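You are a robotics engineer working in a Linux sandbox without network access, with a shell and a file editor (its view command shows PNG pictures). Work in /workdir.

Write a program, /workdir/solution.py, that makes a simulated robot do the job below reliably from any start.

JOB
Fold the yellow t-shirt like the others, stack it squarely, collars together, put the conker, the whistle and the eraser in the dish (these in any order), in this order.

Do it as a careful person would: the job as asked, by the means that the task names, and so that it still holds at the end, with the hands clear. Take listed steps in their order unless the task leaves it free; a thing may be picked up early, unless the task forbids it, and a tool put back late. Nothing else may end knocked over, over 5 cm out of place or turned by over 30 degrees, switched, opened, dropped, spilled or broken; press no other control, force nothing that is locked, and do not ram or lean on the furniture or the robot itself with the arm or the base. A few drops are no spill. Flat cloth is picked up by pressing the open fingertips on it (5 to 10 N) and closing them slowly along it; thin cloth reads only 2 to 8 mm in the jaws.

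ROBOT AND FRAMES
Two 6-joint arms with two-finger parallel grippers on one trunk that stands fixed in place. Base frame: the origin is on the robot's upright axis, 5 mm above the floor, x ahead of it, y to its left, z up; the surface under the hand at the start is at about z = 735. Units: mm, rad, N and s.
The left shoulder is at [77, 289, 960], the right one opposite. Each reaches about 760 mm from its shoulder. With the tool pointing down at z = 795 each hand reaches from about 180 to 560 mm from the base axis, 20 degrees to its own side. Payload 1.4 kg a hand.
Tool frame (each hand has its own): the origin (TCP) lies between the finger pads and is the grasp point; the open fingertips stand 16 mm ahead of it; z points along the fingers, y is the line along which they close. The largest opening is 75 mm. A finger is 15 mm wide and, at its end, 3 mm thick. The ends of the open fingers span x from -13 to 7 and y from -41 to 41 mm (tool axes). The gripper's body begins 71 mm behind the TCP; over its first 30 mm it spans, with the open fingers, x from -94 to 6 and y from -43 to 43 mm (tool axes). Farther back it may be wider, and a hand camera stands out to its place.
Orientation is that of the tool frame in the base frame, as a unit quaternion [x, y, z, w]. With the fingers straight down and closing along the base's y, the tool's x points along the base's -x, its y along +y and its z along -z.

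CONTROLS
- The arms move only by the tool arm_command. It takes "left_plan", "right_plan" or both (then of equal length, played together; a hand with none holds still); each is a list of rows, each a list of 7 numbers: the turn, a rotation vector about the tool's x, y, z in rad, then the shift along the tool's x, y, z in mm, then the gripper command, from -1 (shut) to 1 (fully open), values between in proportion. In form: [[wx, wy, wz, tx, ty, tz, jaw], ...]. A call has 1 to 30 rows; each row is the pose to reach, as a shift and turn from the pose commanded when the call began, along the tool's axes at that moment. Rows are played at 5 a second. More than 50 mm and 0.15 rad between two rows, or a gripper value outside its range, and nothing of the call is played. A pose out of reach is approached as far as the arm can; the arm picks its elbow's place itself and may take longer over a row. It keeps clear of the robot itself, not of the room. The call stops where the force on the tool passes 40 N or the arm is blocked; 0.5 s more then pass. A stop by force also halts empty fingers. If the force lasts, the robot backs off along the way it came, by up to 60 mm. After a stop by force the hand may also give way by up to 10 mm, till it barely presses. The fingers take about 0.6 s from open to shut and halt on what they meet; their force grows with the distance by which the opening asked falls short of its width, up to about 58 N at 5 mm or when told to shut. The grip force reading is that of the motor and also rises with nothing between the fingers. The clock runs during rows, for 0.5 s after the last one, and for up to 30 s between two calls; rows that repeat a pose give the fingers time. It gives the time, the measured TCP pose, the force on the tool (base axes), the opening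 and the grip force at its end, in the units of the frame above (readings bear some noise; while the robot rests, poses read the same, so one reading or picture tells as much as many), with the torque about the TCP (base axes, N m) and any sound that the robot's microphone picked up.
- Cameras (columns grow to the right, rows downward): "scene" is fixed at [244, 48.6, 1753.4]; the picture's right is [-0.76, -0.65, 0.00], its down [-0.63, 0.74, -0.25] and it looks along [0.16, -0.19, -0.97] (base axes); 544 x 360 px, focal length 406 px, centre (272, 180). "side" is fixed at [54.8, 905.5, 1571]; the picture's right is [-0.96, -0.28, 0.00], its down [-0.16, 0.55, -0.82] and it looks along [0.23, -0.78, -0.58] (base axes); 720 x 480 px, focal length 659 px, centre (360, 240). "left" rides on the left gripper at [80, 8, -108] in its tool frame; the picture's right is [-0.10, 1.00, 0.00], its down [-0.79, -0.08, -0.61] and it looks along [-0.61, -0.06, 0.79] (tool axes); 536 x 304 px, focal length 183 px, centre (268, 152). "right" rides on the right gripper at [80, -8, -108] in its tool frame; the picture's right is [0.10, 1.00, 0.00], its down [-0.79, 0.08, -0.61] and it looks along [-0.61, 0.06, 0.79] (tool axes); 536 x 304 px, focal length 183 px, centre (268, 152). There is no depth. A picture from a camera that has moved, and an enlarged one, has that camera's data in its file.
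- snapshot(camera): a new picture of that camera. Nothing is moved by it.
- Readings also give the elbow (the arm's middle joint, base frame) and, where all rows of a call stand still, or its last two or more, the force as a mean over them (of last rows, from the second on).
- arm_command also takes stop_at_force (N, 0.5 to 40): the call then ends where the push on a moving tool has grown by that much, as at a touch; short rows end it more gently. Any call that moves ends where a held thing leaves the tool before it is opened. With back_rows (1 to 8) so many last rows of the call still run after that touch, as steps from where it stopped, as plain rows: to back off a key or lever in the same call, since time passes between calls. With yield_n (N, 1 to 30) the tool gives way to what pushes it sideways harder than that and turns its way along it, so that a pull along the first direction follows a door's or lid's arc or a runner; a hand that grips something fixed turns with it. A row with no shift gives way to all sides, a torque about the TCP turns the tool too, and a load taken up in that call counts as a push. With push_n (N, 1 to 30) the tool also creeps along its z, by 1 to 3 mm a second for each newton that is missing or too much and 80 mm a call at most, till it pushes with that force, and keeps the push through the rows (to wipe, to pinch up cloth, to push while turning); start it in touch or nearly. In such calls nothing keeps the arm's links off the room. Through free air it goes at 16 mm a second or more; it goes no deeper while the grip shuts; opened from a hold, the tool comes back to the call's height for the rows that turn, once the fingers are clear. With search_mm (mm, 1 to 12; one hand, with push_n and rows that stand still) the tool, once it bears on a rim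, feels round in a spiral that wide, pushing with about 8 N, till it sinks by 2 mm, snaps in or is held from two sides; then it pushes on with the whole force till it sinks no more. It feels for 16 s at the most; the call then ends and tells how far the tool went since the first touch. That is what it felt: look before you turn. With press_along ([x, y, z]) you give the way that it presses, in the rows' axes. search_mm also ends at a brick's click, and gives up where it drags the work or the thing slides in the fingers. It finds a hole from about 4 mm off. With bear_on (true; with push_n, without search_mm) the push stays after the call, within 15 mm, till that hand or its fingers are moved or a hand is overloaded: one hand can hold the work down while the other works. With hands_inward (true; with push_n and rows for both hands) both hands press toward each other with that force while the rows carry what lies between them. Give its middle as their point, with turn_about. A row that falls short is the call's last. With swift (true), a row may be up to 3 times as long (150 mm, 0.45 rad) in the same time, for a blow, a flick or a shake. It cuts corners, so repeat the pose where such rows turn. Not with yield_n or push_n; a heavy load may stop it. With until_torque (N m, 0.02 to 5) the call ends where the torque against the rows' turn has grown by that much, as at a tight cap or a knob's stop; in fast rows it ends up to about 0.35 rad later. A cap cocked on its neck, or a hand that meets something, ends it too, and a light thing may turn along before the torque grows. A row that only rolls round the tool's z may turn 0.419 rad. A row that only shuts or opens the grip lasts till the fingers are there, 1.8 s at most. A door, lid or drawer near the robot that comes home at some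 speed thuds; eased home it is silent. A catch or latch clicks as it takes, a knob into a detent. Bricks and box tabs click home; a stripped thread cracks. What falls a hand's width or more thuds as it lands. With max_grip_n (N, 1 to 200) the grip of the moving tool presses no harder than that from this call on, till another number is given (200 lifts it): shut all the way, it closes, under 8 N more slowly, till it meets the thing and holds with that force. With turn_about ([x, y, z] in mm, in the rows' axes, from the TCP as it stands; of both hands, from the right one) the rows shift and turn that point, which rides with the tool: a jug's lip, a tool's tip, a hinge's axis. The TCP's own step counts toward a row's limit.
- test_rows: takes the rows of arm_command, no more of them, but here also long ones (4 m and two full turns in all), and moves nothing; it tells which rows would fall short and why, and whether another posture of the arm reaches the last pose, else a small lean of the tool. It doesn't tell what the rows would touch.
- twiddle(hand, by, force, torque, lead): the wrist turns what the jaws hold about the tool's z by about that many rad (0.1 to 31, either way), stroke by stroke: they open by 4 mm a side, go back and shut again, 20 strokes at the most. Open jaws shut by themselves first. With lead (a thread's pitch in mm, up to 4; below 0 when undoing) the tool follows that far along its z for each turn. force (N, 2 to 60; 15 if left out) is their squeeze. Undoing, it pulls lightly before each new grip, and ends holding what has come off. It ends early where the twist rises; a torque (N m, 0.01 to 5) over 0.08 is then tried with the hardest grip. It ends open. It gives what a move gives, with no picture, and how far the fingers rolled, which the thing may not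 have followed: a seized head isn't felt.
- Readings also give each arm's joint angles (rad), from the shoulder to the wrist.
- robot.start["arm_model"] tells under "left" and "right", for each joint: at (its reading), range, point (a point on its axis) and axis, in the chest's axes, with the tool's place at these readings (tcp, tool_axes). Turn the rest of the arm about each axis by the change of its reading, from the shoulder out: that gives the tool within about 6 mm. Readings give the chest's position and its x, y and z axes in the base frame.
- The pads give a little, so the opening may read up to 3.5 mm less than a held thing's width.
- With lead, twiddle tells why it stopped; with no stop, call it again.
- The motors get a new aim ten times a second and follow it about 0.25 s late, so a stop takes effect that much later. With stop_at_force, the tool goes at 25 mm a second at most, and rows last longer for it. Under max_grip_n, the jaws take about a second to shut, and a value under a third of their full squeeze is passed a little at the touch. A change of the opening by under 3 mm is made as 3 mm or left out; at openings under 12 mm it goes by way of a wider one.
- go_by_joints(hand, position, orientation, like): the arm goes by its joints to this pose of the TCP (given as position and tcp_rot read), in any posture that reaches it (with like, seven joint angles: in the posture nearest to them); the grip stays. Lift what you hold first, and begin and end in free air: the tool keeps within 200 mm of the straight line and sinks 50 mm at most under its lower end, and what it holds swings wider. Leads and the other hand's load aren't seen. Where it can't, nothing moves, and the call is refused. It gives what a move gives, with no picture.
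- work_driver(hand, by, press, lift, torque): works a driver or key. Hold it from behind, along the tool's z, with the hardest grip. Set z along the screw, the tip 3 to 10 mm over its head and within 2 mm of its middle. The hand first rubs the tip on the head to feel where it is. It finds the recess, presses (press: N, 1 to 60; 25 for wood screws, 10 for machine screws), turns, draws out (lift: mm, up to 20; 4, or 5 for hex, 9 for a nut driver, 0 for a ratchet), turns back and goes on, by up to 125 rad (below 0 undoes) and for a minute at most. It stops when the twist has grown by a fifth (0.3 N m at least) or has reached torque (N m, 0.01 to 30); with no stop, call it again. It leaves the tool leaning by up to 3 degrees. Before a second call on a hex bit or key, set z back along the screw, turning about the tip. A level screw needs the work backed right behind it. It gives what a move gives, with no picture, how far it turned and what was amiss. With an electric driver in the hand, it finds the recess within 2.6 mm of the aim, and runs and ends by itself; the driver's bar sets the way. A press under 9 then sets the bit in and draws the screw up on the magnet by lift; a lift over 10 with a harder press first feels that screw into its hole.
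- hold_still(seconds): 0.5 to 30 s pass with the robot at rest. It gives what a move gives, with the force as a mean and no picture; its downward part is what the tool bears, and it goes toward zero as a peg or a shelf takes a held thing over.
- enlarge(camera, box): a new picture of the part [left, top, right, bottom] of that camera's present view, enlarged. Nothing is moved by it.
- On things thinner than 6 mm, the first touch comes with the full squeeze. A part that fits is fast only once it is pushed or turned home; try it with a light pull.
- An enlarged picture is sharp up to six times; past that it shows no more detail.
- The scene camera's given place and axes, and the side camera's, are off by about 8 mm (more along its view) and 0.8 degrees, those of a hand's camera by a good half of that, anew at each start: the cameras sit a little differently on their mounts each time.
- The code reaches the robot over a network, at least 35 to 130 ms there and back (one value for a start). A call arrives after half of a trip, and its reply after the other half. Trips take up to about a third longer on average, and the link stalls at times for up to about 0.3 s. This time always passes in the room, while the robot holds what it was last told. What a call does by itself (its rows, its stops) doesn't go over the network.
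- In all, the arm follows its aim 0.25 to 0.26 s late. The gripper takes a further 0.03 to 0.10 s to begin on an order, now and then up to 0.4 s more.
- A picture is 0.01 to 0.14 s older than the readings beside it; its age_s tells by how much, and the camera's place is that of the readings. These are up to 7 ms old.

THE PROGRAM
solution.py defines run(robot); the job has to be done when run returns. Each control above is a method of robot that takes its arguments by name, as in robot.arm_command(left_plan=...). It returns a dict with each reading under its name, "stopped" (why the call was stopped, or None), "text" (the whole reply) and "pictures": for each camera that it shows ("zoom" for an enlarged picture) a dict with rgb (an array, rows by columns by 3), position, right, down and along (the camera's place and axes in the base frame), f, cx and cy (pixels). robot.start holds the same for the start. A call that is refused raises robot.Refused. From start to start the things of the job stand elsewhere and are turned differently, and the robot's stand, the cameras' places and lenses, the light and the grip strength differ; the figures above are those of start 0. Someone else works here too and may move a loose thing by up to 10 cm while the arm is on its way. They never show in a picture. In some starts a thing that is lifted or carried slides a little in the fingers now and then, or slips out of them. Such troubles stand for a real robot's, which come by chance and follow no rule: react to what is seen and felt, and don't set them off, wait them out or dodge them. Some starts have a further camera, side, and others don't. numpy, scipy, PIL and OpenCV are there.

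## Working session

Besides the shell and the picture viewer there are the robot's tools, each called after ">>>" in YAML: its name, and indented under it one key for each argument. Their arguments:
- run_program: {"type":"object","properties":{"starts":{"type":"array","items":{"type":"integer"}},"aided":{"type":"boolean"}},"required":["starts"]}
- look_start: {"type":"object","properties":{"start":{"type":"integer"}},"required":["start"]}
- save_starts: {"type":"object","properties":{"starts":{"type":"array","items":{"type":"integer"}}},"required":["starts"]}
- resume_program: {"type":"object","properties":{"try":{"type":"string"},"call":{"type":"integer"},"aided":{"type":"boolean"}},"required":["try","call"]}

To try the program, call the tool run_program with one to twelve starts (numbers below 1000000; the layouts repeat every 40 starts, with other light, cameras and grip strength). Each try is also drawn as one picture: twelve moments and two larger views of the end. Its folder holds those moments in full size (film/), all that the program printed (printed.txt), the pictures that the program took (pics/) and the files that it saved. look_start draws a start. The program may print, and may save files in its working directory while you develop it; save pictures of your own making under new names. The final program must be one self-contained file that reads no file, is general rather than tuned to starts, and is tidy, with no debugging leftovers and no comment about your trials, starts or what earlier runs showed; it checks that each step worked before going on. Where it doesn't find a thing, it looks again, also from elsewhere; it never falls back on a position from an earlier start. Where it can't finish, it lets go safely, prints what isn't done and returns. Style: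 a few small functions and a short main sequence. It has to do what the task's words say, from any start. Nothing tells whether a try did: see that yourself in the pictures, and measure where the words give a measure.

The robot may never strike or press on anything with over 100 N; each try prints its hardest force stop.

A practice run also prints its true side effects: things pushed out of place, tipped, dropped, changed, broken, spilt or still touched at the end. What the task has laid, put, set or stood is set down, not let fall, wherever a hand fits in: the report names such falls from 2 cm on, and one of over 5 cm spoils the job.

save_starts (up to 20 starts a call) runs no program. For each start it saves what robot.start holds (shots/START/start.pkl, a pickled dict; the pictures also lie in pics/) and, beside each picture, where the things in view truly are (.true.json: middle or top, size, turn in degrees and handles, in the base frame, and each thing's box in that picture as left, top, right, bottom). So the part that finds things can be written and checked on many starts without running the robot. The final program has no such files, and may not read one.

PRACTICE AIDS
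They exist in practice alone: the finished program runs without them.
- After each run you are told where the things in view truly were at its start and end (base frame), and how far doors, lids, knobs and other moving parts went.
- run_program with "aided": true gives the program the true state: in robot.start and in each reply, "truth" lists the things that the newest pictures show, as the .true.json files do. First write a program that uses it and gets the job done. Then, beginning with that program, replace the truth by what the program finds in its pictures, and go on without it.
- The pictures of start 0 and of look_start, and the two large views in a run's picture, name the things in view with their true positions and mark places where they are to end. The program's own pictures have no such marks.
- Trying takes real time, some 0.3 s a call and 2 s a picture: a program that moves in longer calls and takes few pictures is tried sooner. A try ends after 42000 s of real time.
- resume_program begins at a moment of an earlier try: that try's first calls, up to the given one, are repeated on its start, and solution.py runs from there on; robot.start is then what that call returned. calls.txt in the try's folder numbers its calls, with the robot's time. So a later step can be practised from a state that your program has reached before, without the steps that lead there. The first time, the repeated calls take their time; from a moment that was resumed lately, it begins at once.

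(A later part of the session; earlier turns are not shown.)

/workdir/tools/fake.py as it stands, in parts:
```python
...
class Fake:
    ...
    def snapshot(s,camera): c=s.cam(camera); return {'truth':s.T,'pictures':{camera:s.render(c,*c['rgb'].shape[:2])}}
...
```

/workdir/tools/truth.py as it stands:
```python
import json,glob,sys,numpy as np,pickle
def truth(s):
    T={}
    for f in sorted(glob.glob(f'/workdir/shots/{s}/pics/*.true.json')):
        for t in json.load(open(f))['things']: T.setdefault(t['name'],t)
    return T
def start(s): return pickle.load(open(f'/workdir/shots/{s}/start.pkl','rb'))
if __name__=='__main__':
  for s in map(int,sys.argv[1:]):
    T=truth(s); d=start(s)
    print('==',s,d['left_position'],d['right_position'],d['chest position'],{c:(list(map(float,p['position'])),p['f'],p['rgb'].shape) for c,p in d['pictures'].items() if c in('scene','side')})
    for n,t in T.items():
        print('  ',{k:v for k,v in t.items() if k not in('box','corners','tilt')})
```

View /workdir/runs/053_start749/film.png

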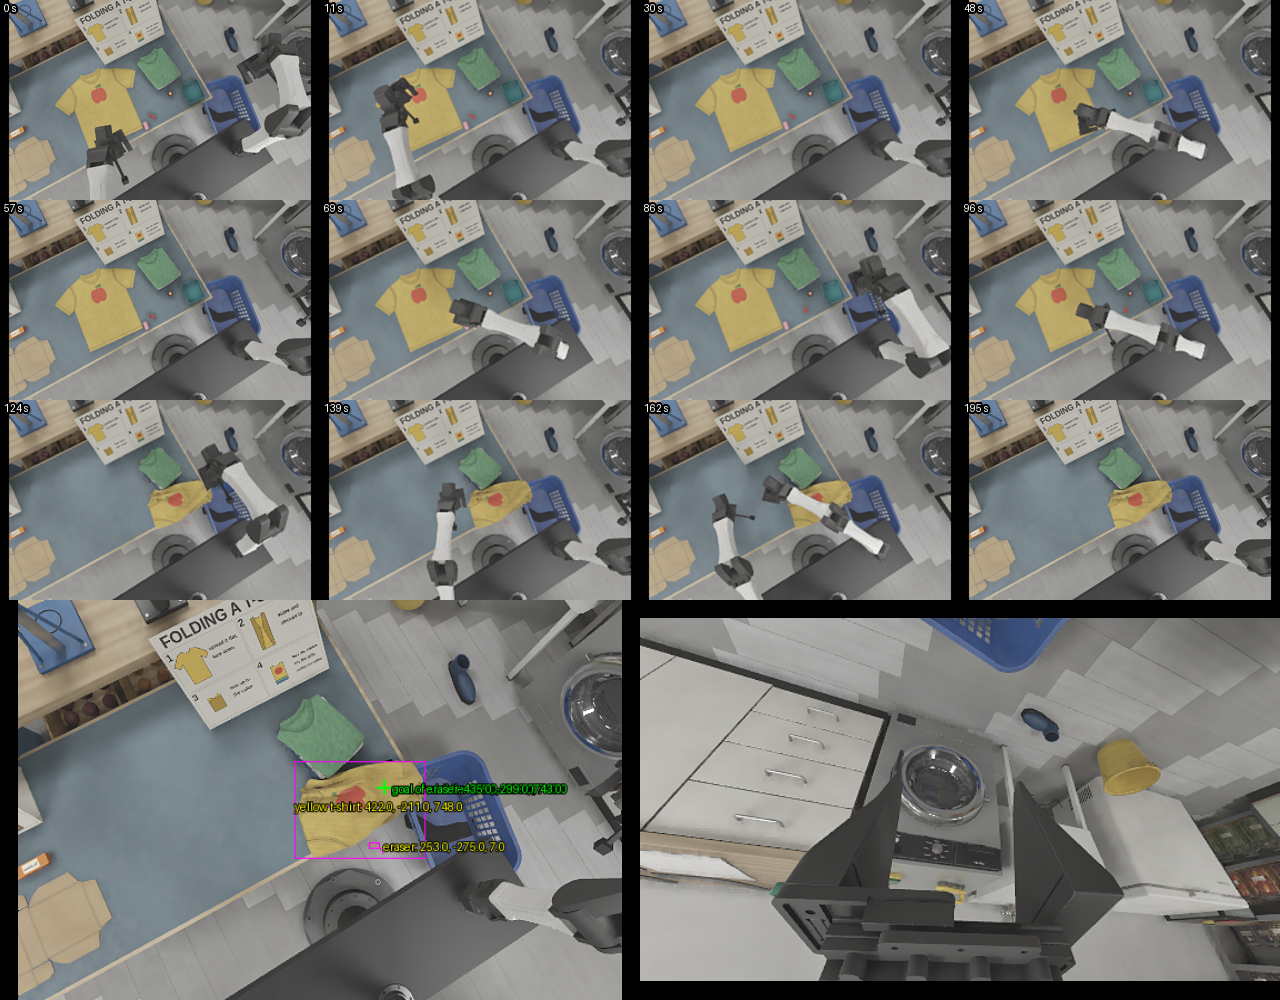

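View /workdir/runs/053_start759/film.png

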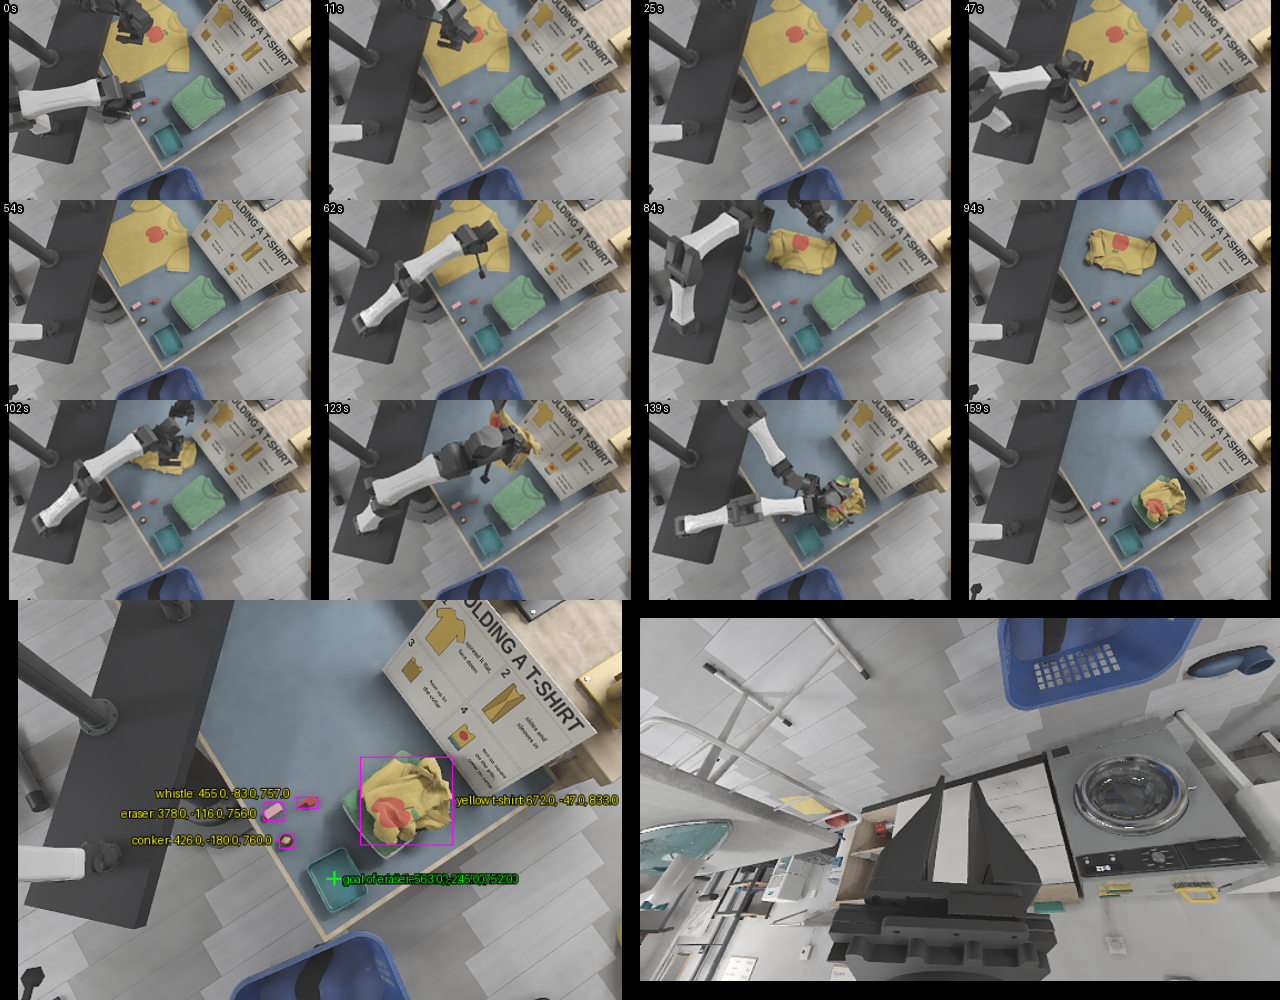

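```bash
cd /workdir && sed -n 44,104p runs/053_start749/calls.txt | cut -c1-260; cat tools/mont.py; cat tools/v.sh tools/vs.sh mk.sh tools/dry.sh
```

```text
44 70.3 s arm_command
45 70.4 s snapshot
46 74.2 s arm_command
47 79.3 s arm_command
48 82.7 s arm_command
49 84.0 s arm_command
50 86.2 s arm_command
51 89.4 s arm_command
52 89.5 s snapshot
53 89.5 s snapshot
54 89.6 s enlarge
55 93.3 s arm_command
56 96.1 s arm_command
57 97.5 s arm_command
58 97.6 s snapshot
59 99.2 s arm_command
60 105.4 s arm_command
61 106.8 s arm_command
62 106.8 s snapshot
63 110.1 s arm_command
64 117.3 s arm_command
65 119.1 s arm_command
66 122.5 s arm_command
67 123.9 s arm_command
68 125.5 s arm_command
69 128.7 s arm_command
70 128.7 s snapshot
71 128.8 s snapshot
72 128.9 s enlarge
73 132.1 s arm_command
74 134.7 s arm_command
75 139.2 s arm_command
76 142.2 s arm_command
77 145.4 s arm_command
78 145.5 s snapshot
79 148.9 s arm_command
80 152.2 s arm_command
81 152.3 s snapshot
82 152.3 s snapshot
83 153.6 s arm_command
84 157.4 s arm_command
85 159.0 s arm_command
86 161.1 s arm_command
87 162.4 s arm_command
88 166.0 s arm_command
89 167.4 s arm_command
90 169.6 s arm_command
91 170.6 s arm_command
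92 175.2 s arm_command
93 176.8 s arm_command
94 179.0 s arm_command
95 180.2 s arm_command
96 181.4 s arm_command
97 183.2 s arm_command
98 186.0 s arm_command
99 189.2 s arm_command
100 192.0 s arm_command
101 195.2 s arm_command
import sys,cv2,numpy as np
def mont(ims,cols,w=None,labels=None):
    if w is None: w=ims[0].shape[1]
    ims=[cv2.resize(i,(w,int(i.shape[0]*w/i.shape[1])),interpolation=cv2.INTER_AREA if w<i.shape[1] else cv2.INTER_CUBIC) for i in ims]
    h=max(i.shape[0] for i in ims)
    rows=(len(ims)+cols-1)//cols
    M=np.zeros((rows*h,cols*w,3),np.uint8)
    for k,i in enumerate(ims):
        r,c=divmod(k,cols); M[r*h:r*h+i.shape[0],c*w:c*w+w]=i
        if labels:
            cv2.putText(M,str(labels[k]),(c*w+4,r*h+16),0,0.5,(0,0,0),3); cv2.putText(M,str(labels[k]),(c*w+4,r*h+16),0,0.5,(255,255,255),1)
    return M
if __name__=='__main__':
    out,cols,w=sys.argv[1],int(sys.argv[2]),int(sys.argv[3])
    fs=sys.argv[4:]
    cv2.imwrite(out,mont([cv2.imread(f) for f in fs],cols,w,['/'.join(f.replace('/pics','').split('/')[-2:])[:-4] for f in fs]))
#!/bin/bash
cd /workdir; ./mk.sh dev/r3.py; echo "OFFS=${2:-[[-0.2,0.9,-0.8,1.9,1.9,1.6],[0.6,-0.5,1.4,-1.6,-0.2,-0.7]]}; V=dict($1)" >> solution.py
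#!/bin/bash
cd /workdir; cp final_b.py solution.py; D=$(ls -d runs/* | tail -$1); for d in $D; do sed -E 's/flat.*hang//' $d/out.txt | tr '\n' ' '; echo; done
python3 - $D <<'EOP'
import cv2,numpy as np,sys
def c(f,l,t,r,b,W): im=cv2.imread(f); H0,W0=im.shape[:2]; im=im[int(t*H0):int(b*H0),int(l*W0):int(r*W0)]; im=cv2.resize(im,(int(im.shape[1]*W/im.shape[0]),W),interpolation=cv2.INTER_CUBIC); return np.uint8(np.clip(im*1.4,0,255))
cv2.imwrite('view/b.png',np.hstack([c(d+'/x_pin_side.png',.38,.35,.8,.75,280) for d in sys.argv[1:]]))
EOP
#!/bin/bash
cd /workdir; cat dev/p1.py dev/p2.py dev/p[3-9].py dev/keys.py dev/x0.py "$@" > solution.py
#!/bin/bash
cd /workdir; (python3 tools/fake.py 0 1 2 3 4 5 6 7 8 9 > /tmp/f1.txt 2>&1 & python3 tools/fake.py 10 11 12 13 14 15 16 17 18 19 > /tmp/f2.txt 2>&1; wait); cat /tmp/f1.txt /tmp/f2.txt | python3 -c "
import sys,re,collections
R=collections.defaultdict(dict)
for l in sys.stdin:
    l=l.strip()
    if l.startswith('START'): s=int(l.split()[1]); continue
    m=re.match(r'!!(ARMS|BEAM|TABLE) ([a-z_ <>]*) (-?\d+) ([a-zA-Z12]+(?: [a-zA-Z][a-zA-Z12]*)?)',l)
    if m: k=m[1]+' '+m[2]+': '+m[4]; R[k][s]=min(R[k].get(s,99),int(m[3]))
    elif re.search(r'!!|Trouble:|Error|Trying|${1:-XXX}',l): R[l[:90]][s]=R[l[:90]].get(s,0)+1
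for k,v in R.items(): print(k,v)
"
```

```bash
cd /workdir && python3 - <<'E'
import cv2,numpy as np
d='runs/053_start749/pics/'
names=['045_zoom','051_right','056_right','068_zoom','073_right','078_right','088_scene','090_zoom']
ims=[]
for n in names:
    im=cv2.imread(d+n+'.png'); s=min(640/im.shape[1],400/im.shape[0]); im=cv2.resize(im,None,fx=s,fy=s)
    c=np.zeros((400,640,3),np.uint8); c[:im.shape[0],:im.shape[1]]=im; cv2.putText(c,n,(5,20),0,0.7,(0,255,255),2); ims.append(c)
ims.append(cv2.resize(cv2.imread('runs/053_start749/film/07_96s.png'),(640,400)))
cv2.imwrite('view/b.png',np.vstack([np.hstack(ims[i:i+3]) for i in (0,3,6)]))
E
```

```text
(no output)
```

View /workdir/view/b.png

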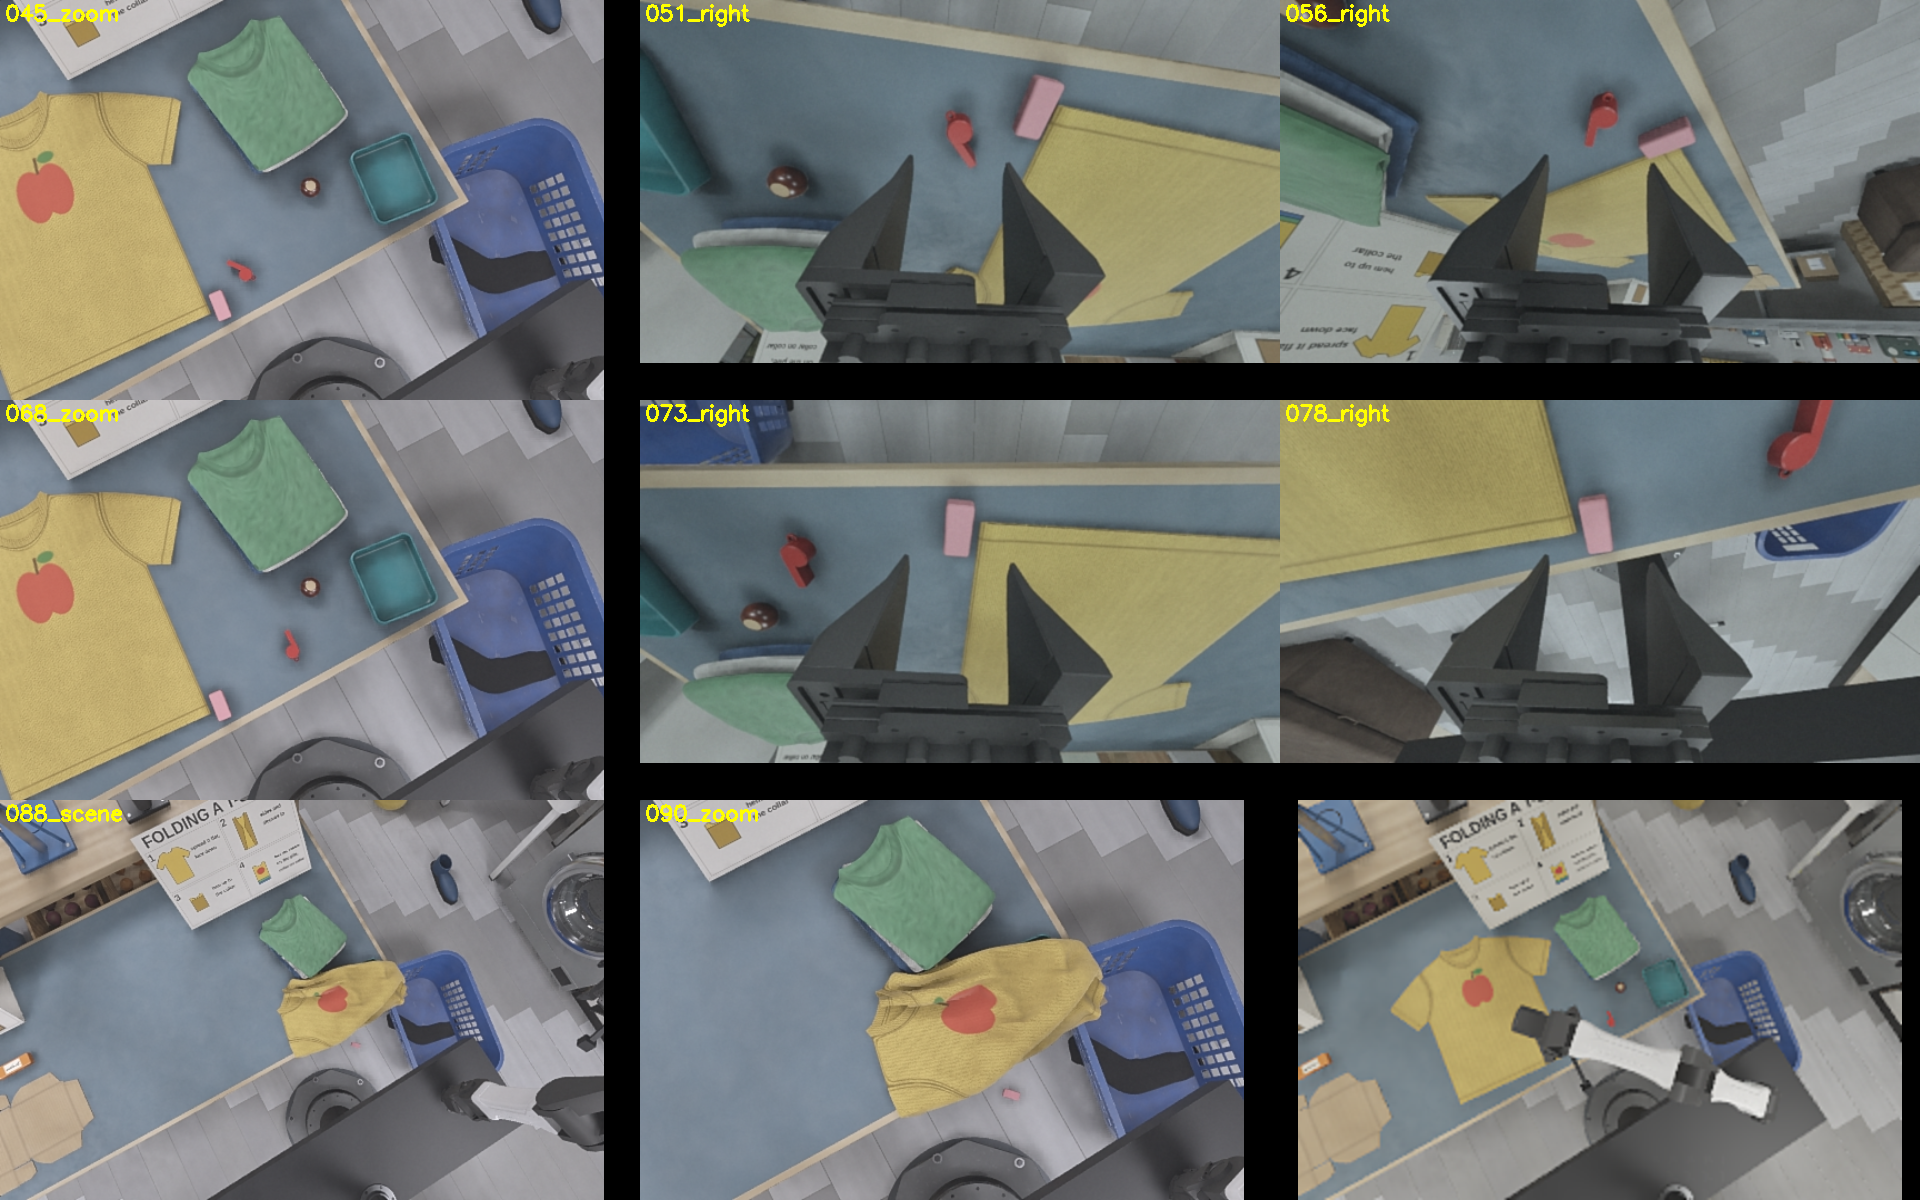

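View /workdir/view/a.png

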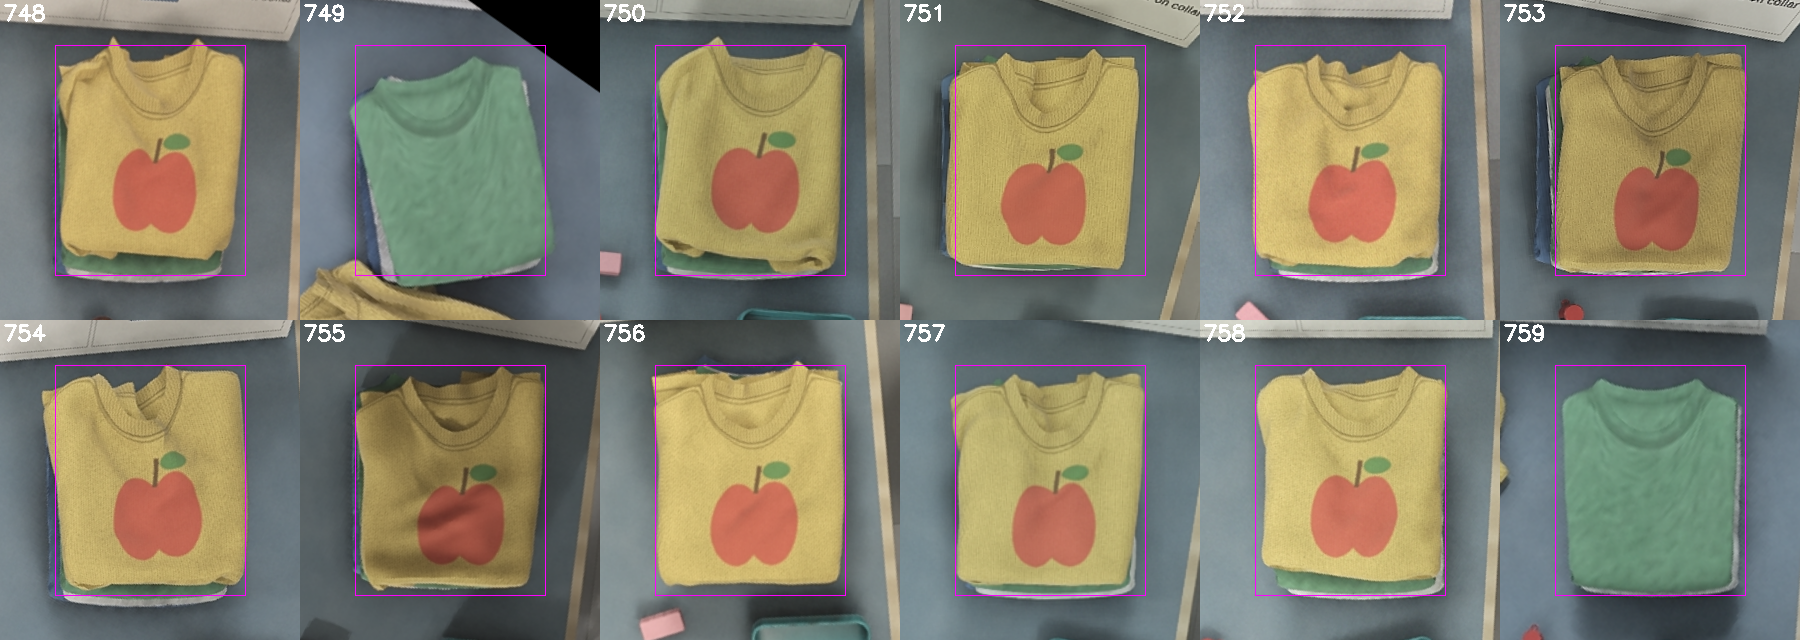

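```bash
cd /workdir && cat > solution.py <<'E'
def run(robot):
    s=robot.start
    print({k:s[k] for k in s if k.startswith('right') or k in('stopped',)})
    robot.snapshot(camera='scene'); robot.snapshot(camera='right'); robot.snapshot(camera='side')
E
cat tools/fake.py; cat dev/x0.py | head -80
```

```text
"""dry run: kinematic stand-in for the robot, to catch slips in the code and poses out of reach"""
import sys,os,traceback,importlib.util; sys.path[:0]=['/workdir/tools','/workdir/dev']
from truth import *
import lib0,caps
from lib0 import Rot,rv,ik,okpose
def say(*a): print(*a,file=sys.__stdout__)
class Fake:
    fake=True
    class Refused(Exception): pass
    def __init__(s,n):
        s.start=start(n); T=truth(n); T.setdefault('folded green t-shirt',dict(name='folded green t-shirt',**{2:dict(centre=[645,-207,0],yaw=-92),5:dict(centre=[615,-200,0],yaw=-90),8:dict(centre=[570,-100,0],yaw=-80)}.get(n,{}))); s.strip=None; s.shift=np.zeros(3); s.held={}; s.z=T['conker']['foot_top_z'][0]; s.T=list(T.values()); s.start['truth']=s.T; s.r=dict(s.start); s.t=0; s.n=0
        D=np.array(eval(os.environ.get('SHIFT','0,0'))+(0,),float)
        if D.any():
            hem=np.mean(T['yellow t-shirt']['own_corners'][:2],axis=0); D[:2]=np.clip(hem[:2]+D[:2],[180,170],[410,440])-hem[:2]
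            for t in s.T:
                for k in('centre','own_corners','neck'):
                    if k in t: t[k]=(np.array(t[k])+D).tolist()
        s.p={h:(np.array(s.r[h+'_position']),Rot.from_quat(s.r[h+'_tcp_rot']).as_matrix()) for h in lib0.HANDS}
    def arm_command(s,left_plan=None,right_plan=None,**kw):
        s.r=r=dict(s.r); n=len(left_plan or right_plan); Q={h:[np.array(r[h+'_joint angles'])]*n for h in lib0.HANDS}; s.n=' '.join(f.name for f in traceback.extract_stack()[-7:-3] if f.name not in('run','experiment','<module>','glide'))
        for h,pl in(('left',left_plan),('right',right_plan)):
            if not pl: continue
            assert len(pl)<=30 and len(pl)==n
            p0,R0=s.p[h]; prev=np.zeros(7); bad=None
            for k,row in enumerate(map(np.array,pl)):
                if not kw.get('swift'): assert np.linalg.norm((row-prev)[3:6])<=50 and (Rot.from_rotvec(row[:3])*Rot.from_rotvec(prev[:3]).inv()).magnitude()<=0.15,(row,prev)
                prev=row; p,R=p0+R0@row[3:6],R0@rv(row[:3]); Q[h][k]=ik(h,p,R)[0]
                if not okpose(h,p,R,515): bad=(p,*ik(h,p,R))
            if bad: say('!!REACH',s.n,h,*bad)
            s.p[h]=(p,R); r[h+'_position']=list(p); r[h+'_tcp_rot']=list(Rot.from_matrix(R).as_quat()); r[h+'_finger_gap']=max(4,(row[6]+1)*37.5); r[h+'_joint angles']=list(ik(h,p,R)[0])
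            tip=p+R@[4,0,16]
            if h in s.held:
                s.held[h]['centre']=[*tip[:2],s.z+10]
                if row[6]>-.99: del s.held[h]
            elif row[6]<-.99:
                for t in s.T:
                    if t['name'] in('conker','whistle','eraser') and np.linalg.norm(tip-t['centre'])<25: s.held[h]=t
            r[h+'_finger_gap']=max(21 if h in s.held else 5,(row[6]+1)*37.5)
            g=min(caps.beam(h,q) for q in Q[h])
            if g[0]<0: say('!!BEAM',s.n,h,round(g[0]),g[1],p)
            g=min(caps.table(h,q,s.z) for q in Q[h])
            if g[0]<-15: say('!!TABLE',s.n,h,round(g[0]),g[1],p)
        g=min((*caps.gap(a,b),k) for k,(a,b) in enumerate(zip(Q['left'],Q['right'])))
        if g[0]<15: say('!!ARMS',s.n,round(g[0]),*g[1:],'of',n,s.p['left'][0],s.p['right'][0])
        s.t+=n*.2+.6; r['clock']=s.t; r['stopped']=None
        r.pop('arm_model',None)
        return r
    def cam(s,camera):
        if camera not in s.start['pictures']: raise s.Refused('no camera')
        c=dict(s.start['pictures'][camera])
        if camera in s.p:
            p0,R0=np.array(s.start[camera+'_position']),Rot.from_quat(s.start[camera+'_tcp_rot']).as_matrix(); p,R=s.p[camera]; Q=R@R0.T
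            c['position']=p+Q@(c['position']-p0)
            for k in('right','down','along'): c[k]=Q@c[k]
        return c
    def render(s,c,H,W):
        m=s.m; T={t['name']:t for t in s.T}; u,v=np.meshgrid(np.arange(W)+.5,np.arange(H)+.5)
        rays=((u-c['cx'])/c['f'])[...,None]*c['right']+((v-c['cy'])/c['f'])[...,None]*c['down']+c['along']; im=np.full((H,W,3),150,np.uint8)
        def draw(F,poly,h,col):
            P=c['position']+rays*((s.z+h-c['position'][2])/np.minimum(rays[...,2:],-1e-4)); L=F.local(P)[...,:2]; o=poly.min(0)-2
            ras=m.cv2.fillPoly(np.zeros(tuple((np.ptp(poly,axis=0)+5).astype(int)[::-1]),np.uint8),[np.int32(np.round(poly-o))],1)
            im[m.cv2.remap(ras,np.float32(np.clip(L-o,-9,9999)),None,m.cv2.INTER_NEAREST)>0]=col
        fr=lambda n,d=0:m.Frame(np.array([*T[n]['centre'][:2],s.z]),T[n]['yaw']+d); sh=m.true_shirt(T); pile=fr('folded green t-shirt',90)
        draw(m.Frame(sh.origin,sh.heading/2),m.mirrored([(-40,900),(700,900)]),0,(115,128,135))
        draw(m.Frame(pile.origin,sh.heading/2),np.array([(170,-150),(170,290),(400,290),(400,-150)]),0,(200,200,198))
        if s.strip: draw(s.strip,m.mirrored([(0,92),(450,92)]),8,(182,165,105))
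        else: draw(sh._replace(origin=sh.origin+s.shift),m.SHIRT,2.5,(182,165,105))
        draw(fr('dish'),m.rectangle(125,105),24,(75,122,124))
        for n,l,w in(('conker',30,30),('whistle',45,20),('eraser',45,22)): draw(fr(n),m.rectangle(l,w),11,(200,140,143))
        draw(pile,m.rectangle(222,180),53,(110,141,115))
        return dict(c,rgb=im)
    def snapshot(s,camera): c=s.cam(camera); return {'truth':s.T,'pictures':{camera:s.render(c,*c['rgb'].shape[:2])}}
    def enlarge(s,camera,box):
        c=s.cam(camera); k=1.5; c.update(f=c['f']*k,cx=(c['cx']-box[0])*k,cy=(c['cy']-box[1])*k)
        return {'truth':s.T,'pictures':{'zoom':s.render(c,int((box[3]-box[1])*k),int((box[2]-box[0])*k))}}
    def go_by_joints(s,**k): say('!!REGAIN'); return s.r
    def test_rows(s,**k): return {}
    def hold_still(s,seconds): return s.r
if __name__=='__main__':
    sp=importlib.util.spec_from_file_location('sol','/workdir/solution.py'); m=importlib.util.module_from_spec(sp); sp.loader.exec_module(m)
    os.chdir('/tmp')
    for n in sys.argv[1:]:
        f=Fake(int(n)); f.m=m; say('START',n); m.run(f); sys.stdout=sys.__stdout__; say('  time %.0f'%f.t)

import sys,pickle,traceback
np.set_printoptions(precision=1,suppress=True,linewidth=200)
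class X: pass
def tilt_of(axes): return np.degrees(np.arccos(-axes[2, 2]))
def truth_all(robot):
    T={}
    for c in('scene','side'):
        if c in X.cams:
            for t in robot.snapshot(camera=c).get('truth',[]): T[t['name']]=t
    return T
def true_shirt(T):
    t=T['yellow t-shirt']; c=np.array(t['own_corners']); o=(c[0]+c[1])/2; o[2]=T['conker']['foot_top_z'][0]
    return Frame(o,heading_of(np.array(t['neck'])-o))
def zoom(cam,P,rad,tag=None):
    if cam not in X.cams: return
    c=X.cams[cam]; d=np.asarray(P)-c['position']; z=d@c['along']; u,v=c['cx']+c['f']*(d@c['right'])/z,c['cy']+c['f']*(d@c['down'])/z
    r=rad*c['f']/z; H,W=c['rgb'].shape[:2]; r=min(r,H/2-1,W/3-1); u=np.clip(u,1.5*r,W-1.5*r); v=np.clip(v,r,H-r)
    try: rep=X.robot.enlarge(camera=cam,box=[int(u-1.5*r),int(v-r),int(u+1.5*r),int(v+r)])
    except X.robot.Refused as e: print('zoom refused',e); return
    if tag: cv2.imwrite(f'x_{tag}_{cam}.png',rep['pictures']['zoom']['rgb'][...,::-1])
    return rep
def snap(cam,tag):
    if cam=='side' and cam not in X.cams: return
    rep=X.robot.snapshot(camera=cam); cv2.imwrite(f'x_{tag}_{cam}.png',rep['pictures'][cam]['rgb'][...,::-1]); return rep
def report(tag,rep,F):
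    for t in (rep or {}).get('truth',[]):
        if t['name']=='yellow t-shirt':
            print('SHIRT',tag,'corners',F.local(np.array(t['own_corners'])).round().astype(int).tolist(),'neck',F.local(np.array(t['neck'])).round(),'top',round(t['top_z']-F.origin[2]),'open',t.get('lies_open'),'size',t.get('size')); pickle.dump(rep['truth'],open(tag+'.pkl','wb')); return t
def wrap(name,before=None,after=None):
    f=globals()[name]
    def g(*a,**k):
        if before: before(*a,**k)
        r=f(*a,**k)
        if after: after(r,*a,**k)
        return r
    globals()[name]=g
def top_view(scene,tag='top'):
    pic=X.eyes.close_up(scene.pile.at(0,0,70),230); ch=Chart(Frame(scene.pile.at(0,0,78),scene.pile.heading),160,150,1.0)
    im=np.uint8(pic.sample(pic.rgb,ch.points)).transpose(1,0,2)[::-1,::-1,::-1].copy()
    cv2.rectangle(im,(150-95,160-115),(150+95,160+115),(255,0,255),1); cv2.imwrite(f'x_{tag}.png',im)
    L=scene.pile.local(next(pic.blobs('yellow',scene.height+81)).points); print('FINAL',L.min(0)[:2].round(),L.max(0)[:2].round(),np.ptp(L,axis=0)[:2].round())
def instrument():
    global spot_shirt,register,adjust,relocate,lies_square
    X.n=X.c=0
    def cal0(body,eyes): X.body,X.eyes=body,eyes
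    def cal(shirt,body,eyes):
        if X.fake: return
        X.T=truth_all(X.robot); pickle.dump(list(X.T.values()),open('first.pkl','wb'))
        try: X.true=true_shirt(X.T)
        except KeyError: X.true=shirt
        print('CAL',shirt.origin-X.true.origin,round(shirt.heading-X.true.heading,1),np.degrees(body.left.offsets),np.degrees(body.right.offsets))
    wrap('calibrate',cal0,cal)
    wrap('plan_doubled',None,lambda h,scene,fl,pl:print('PLAN',h.at(425,77)[:2].round(),h.heading,'rS',round(X.body.right.stretch(h.at(425,77))),'block',sum(covered(h,t.core) for t in scene.things),'places',np.sum(~covered(h,pl+[0,15,0]))))
    wrap('way_over',None,lambda w,*a:(w[:2,1]!=WAY[:2,1]).any() and print('WAY',w[:2,1]))
    if X.fake:
        X.T=truth_all(X.robot); spot_shirt=lambda p:true_shirt(X.T); register=lambda *a:(); adjust=lambda e,s,v:s; lies_square=lambda s:True
        real=relocate; relocate=lambda p,l,f:real(p,l,f) if l is DISH_LINES else f
        return
    fits=[]; wrap('fit_outline',None,lambda r,*a:fits.append(r[0]))
    def rel(r,p,l,f):
        name,at=('dish',(0,0)) if l is DISH_LINES else ('shirt',(230,0)) if l is SHIRT_LINES else ('half',(335,85))
        print('SEEN',name,p[0].camera[0],round(max(fits)*12/sum(map(len,l.values())),1),r and f.local(r.at(*at))[:2].round(),r and round(r.heading-f.heading)); fits.clear()
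    wrap('relocate',None,rel)
    def closed(r,body,cloth,grips,poses,force):
        for h,p in poses.items(): print('PINCH',h,body.arms[h].gap,round(heading_of(-p.axes[:,0])-cloth.heading),round(tilt_of(p.axes))); X.n+=1; X.pics and snap(h,'p%d'%X.n)
    wrap('close_on',None,closed)
    def carried(r,body,*a):
        X.c+=1; tag=['2hang',None,'6hang','6b','7over',None][X.c-1]
        if not tag: print('HOLD',body.left.gap,body.right.gap)
        elif X.pics: zoom('side' if 'side' in X.cams else 'scene',(body.left.tip+body.right.tip)/2*[1,1,0]+[0,0,900],260,tag)
    wrap('carry_cloth',None,carried)
    wrap('fold_across',None,lambda h,*a:report('half',zoom('scene',h.at(335,0),290,'3half'),h))
    def stacked(r,scene): zoom('side',scene.pile.at(0,0,60),160,'9end'); report('end',zoom('scene',scene.pile.at(0,0,60),170,'9end'),scene.pile); top_view(scene)
    wrap('pat_flat',None,stacked)
    def appr(r,scene,thing,hands): X.grasp=r; print('THING',r[1].hand[0],thing.core[:2].round(),round(thing.length),round(thing.width),(r[0].core-thing.core)[:2].round(),'h',round(heading_of(-r[2].axes[:,0])),r[3])
    wrap('approach',None,appr)
    real_take=take
    def logged_take(*a):
        X.grasp=None
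```

>>> resume_program:
  try: "053_start749"
  call: 63

```text
start 749: the program ran to its end; ended at 110 s after 3 calls; force stops 0; side effects: found eraser is still touched; child tee is still touched; picture: runs/054_start749/film.png
truly, at the start (base frame, mm): yellow t-shirt middle [651.0, 197.0, 742.0], its own corners (two of the hem, then the upper outer ends) [[440.0, 389.0, 741.0], [402.0, 58.0, 742.0], [736.0, -66.0, 742.0], [794.0, 435.0, 742.0]], the middle of its top edge [852.0, 174.0, 741.0], 100% lying open; conker middle [492.0, -180.0, 751.0], turned -107.0 degrees; finds dish top [435.0, -299.0, 743.0], turned -9.0 degrees; whistle middle [435.0, -13.0, 748.0], turned -144.0 degrees; eraser middle [405.0, 39.0, 747.0], turned -8.0 degrees; dish middle [435.0, -299.0, 753.0], turned -9.0 degrees
truly, at the end (base frame, mm): yellow t-shirt middle [572.0, 246.0, 745.0], its own corners (two of the hem, then the upper outer ends) [[439.0, 482.0, 742.0], [419.0, 191.0, 798.0], [496.0, 49.0, 741.0], [786.0, 388.0, 742.0]], the middle of its top edge [732.0, 126.0, 741.0], 83% lying open; conker middle [492.0, -180.0, 751.0], turned -107.0 degrees; finds dish top [435.0, -299.0, 743.0], turned -9.0 degrees; whistle middle [430.0, -102.0, 748.0], turned 176.0 degrees; eraser middle [419.0, 179.0, 797.0], turned -9.0 degrees; folded green t-shirt middle [657.0, -194.0, 791.0], turned -87.0 degrees; folded blue t-shirt middle [669.0, -191.0, 749.0], turned -88.0 degrees; folded white t-shirt middle [663.0, -196.0, 770.0], turned -86.0 degrees
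{'stopped': None, 'right_position': [424.3, 163.7, 803.0], 'right_tcp_rot': [0.969, -0.105, 0.023, -0.221], 'right_ft_force': [-1.9, 14.9, 1.1], 'right_mean force': [-1.55, 10.88, 1.29], 'right_moment': [0.02, -0.01, -0.08], 'right_finger_gap': 22.3, 'right_grasp_force': 55.0, 'right_joint angles': [0.92, 0.979, 0.0, 1.18, 0.571, 1.386, -1.969], 'right_elbow': [205.0, -109.9, 1107.1], "right joints allow a turn about the tool's z of": [4.014, 0.0]}
```

>>> resume_program:
  try: "053_start749"
  call: 64

```text
start 749: the program ran to its end; ended at 118 s after 3 calls; force stops 0; side effects: found eraser is still touched; child tee is still touched; picture: runs/055_start749/film.png
truly, at the start (base frame, mm): yellow t-shirt middle [651.0, 197.0, 742.0], its own corners (two of the hem, then the upper outer ends) [[440.0, 389.0, 741.0], [402.0, 58.0, 742.0], [736.0, -66.0, 742.0], [794.0, 435.0, 742.0]], the middle of its top edge [852.0, 174.0, 741.0], 100% lying open; conker middle [492.0, -180.0, 751.0], turned -107.0 degrees; finds dish top [435.0, -299.0, 743.0], turned -9.0 degrees; whistle middle [435.0, -13.0, 748.0], turned -144.0 degrees; eraser middle [405.0, 39.0, 747.0], turned -8.0 degrees; dish middle [435.0, -299.0, 753.0], turned -9.0 degrees
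truly, at the end (base frame, mm): yellow t-shirt middle [501.0, -85.0, 759.0], its own corners (two of the hem, then the upper outer ends) [[353.0, -70.0, 752.0], [399.0, -326.0, 837.0], [619.0, -110.0, 749.0], [456.0, 168.0, 742.0]], the middle of its top edge [667.0, 4.0, 741.0], 59% lying open; finds dish top [435.0, -299.0, 743.0], turned -9.0 degrees; whistle middle [382.0, -158.0, 748.0], turned 110.0 degrees; eraser middle [393.0, -316.0, 839.0], turned -155.0 degrees; dish middle [435.0, -299.0, 753.0], turned -9.0 degrees; folded green t-shirt middle [651.0, -211.0, 791.0], turned -65.0 degrees; folded white t-shirt middle [658.0, -211.0, 770.0], turned -73.0 degrees; folded blue t-shirt middle [665.0, -195.0, 749.0], turned -80.0 degrees
{'stopped': None, 'right_position': [392.7, -310.6, 850.6], 'right_tcp_rot': [-0.212, 0.972, -0.098, -0.033], 'right_ft_force': [6.6, -11.1, -2.8], 'right_moment': [-0.03, 0.03, -0.05], 'right_finger_gap': 22.6, 'right_grasp_force': 55.4, 'right_joint angles': [0.108, 0.527, 0.0, 1.716, 0.942, 1.772, -0.316], 'right_elbow': [211.9, -283.0, 1187.9], "right joints allow a turn about the tool's z of": [2.443, -1.745]}
```

>>> resume_program:
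  try: "053_start749"
  call: 66

```text
start 749: the program ran to its end; ended at 123 s after 3 calls; force stops 0; side effects: found whistle on the floor; found eraser on the floor; found eraser was dropped, not set down; picture: runs/056_start749/film.png
truly, at the start (base frame, mm): yellow t-shirt middle [651.0, 197.0, 742.0], its own corners (two of the hem, then the upper outer ends) [[440.0, 389.0, 741.0], [402.0, 58.0, 742.0], [736.0, -66.0, 742.0], [794.0, 435.0, 742.0]], the middle of its top edge [852.0, 174.0, 741.0], 100% lying open; conker middle [492.0, -180.0, 751.0], turned -107.0 degrees; finds dish top [435.0, -299.0, 743.0], turned -9.0 degrees; whistle middle [435.0, -13.0, 748.0], turned -144.0 degrees; eraser middle [405.0, 39.0, 747.0], turned -8.0 degrees; dish middle [435.0, -299.0, 753.0], turned -9.0 degrees
truly, at the end (base frame, mm): yellow t-shirt middle [419.0, -210.0, 747.0], its own corners (two of the hem, then the upper outer ends) [[340.0, -246.0, 666.0], [413.0, -425.0, 672.0], [533.0, -162.0, 746.0], [350.0, -14.0, 653.0]], the middle of its top edge [527.0, -63.0, 741.0], 50% lying open; finds dish top [435.0, -299.0, 743.0], turned -9.0 degrees; dish middle [435.0, -299.0, 753.0], turned -9.0 degrees; folded green t-shirt middle [651.0, -211.0, 791.0], turned -65.0 degrees; folded white t-shirt middle [658.0, -211.0, 770.0], turned -73.0 degrees; folded blue t-shirt middle [665.0, -195.0, 749.0], turned -80.0 degrees
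{'stopped': None, 'right_position': [386.1, -333.6, 857.1], 'right_tcp_rot': [0.076, 0.997, -0.006, -0.011], 'right_ft_force': [0.8, 0.3, -3.6], 'right_moment': [-0.04, -0.02, 0.03], 'right_finger_gap': 32.6, 'right_grasp_force': 0.1, 'right_joint angles': [-0.103, 0.489, 0.0, 1.716, 0.958, 1.583, 0.049], 'right_elbow': [202.9, -315.0, 1192.9], "right joints allow a turn about the tool's z of": [2.094, -2.094]}
```

```bash
cd /workdir && ls runs/054_start749/* ; cat runs/054_start749/calls.txt | tail -12; python3 tools/mont.py view/b.png 3 640 runs/054_start749/pics/00[1-9]*.png
```

```text
runs/054_start749/calls.txt
runs/054_start749/film.png
runs/054_start749/printed.txt
runs/054_start749/solution.py

runs/054_start749/film:
00_0s.png
01_11s.png
02_16s.png
03_30s.png
04_42s.png
05_54s.png
06_61s.png
07_74s.png
08_86s.png
09_99s.png
10_105s.png
11_110s.png

runs/054_start749/pics:
082_scene.json
082_scene.png
083_right.json
083_right.png
084_side.json
084_side.png
55 93.3 s arm_command
56 96.1 s arm_command
57 97.5 s arm_command
58 97.6 s snapshot
59 99.2 s arm_command
60 105.4 s arm_command
61 106.8 s arm_command
62 106.8 s snapshot
63 110.1 s arm_command
64 110.2 s snapshot
65 110.2 s snapshot
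66 110.3 s snapshot[ WARN:0@0.008] global loadsave.cpp:275 findDecoder imread_('runs/054_start749/pics/00[1-9]*.png'): can't open/read file: check file path/integrity
Traceback (most recent call last):
  File "/workdir/tools/mont.py", line 16, in <module>
    cv2.imwrite(out,mont([cv2.imread(f) for f in fs],cols,w,['/'.join(f.replace('/pics','').split('/')[-2:])[:-4] for f in fs]))
                    ~~~~^^^^^^^^^^^^^^^^^^^^^^^^^^^^^^^^^^^^^^^^^^^^^^^^^^^^^^^^^^^^^^^^^^^^^^^^^^^^^^^^^^^^^^^^^^^^^^^^^^^^^^^
  File "/workdir/tools/mont.py", line 4, in mont
    ims=[cv2.resize(i,(w,int(i.shape[0]*w/i.shape[1])),interpolation=cv2.INTER_AREA if w<i.shape[1] else cv2.INTER_CUBIC) for i in ims]
                             ^^^^^^^
AttributeError: 'NoneType' object has no attribute 'shape'
```

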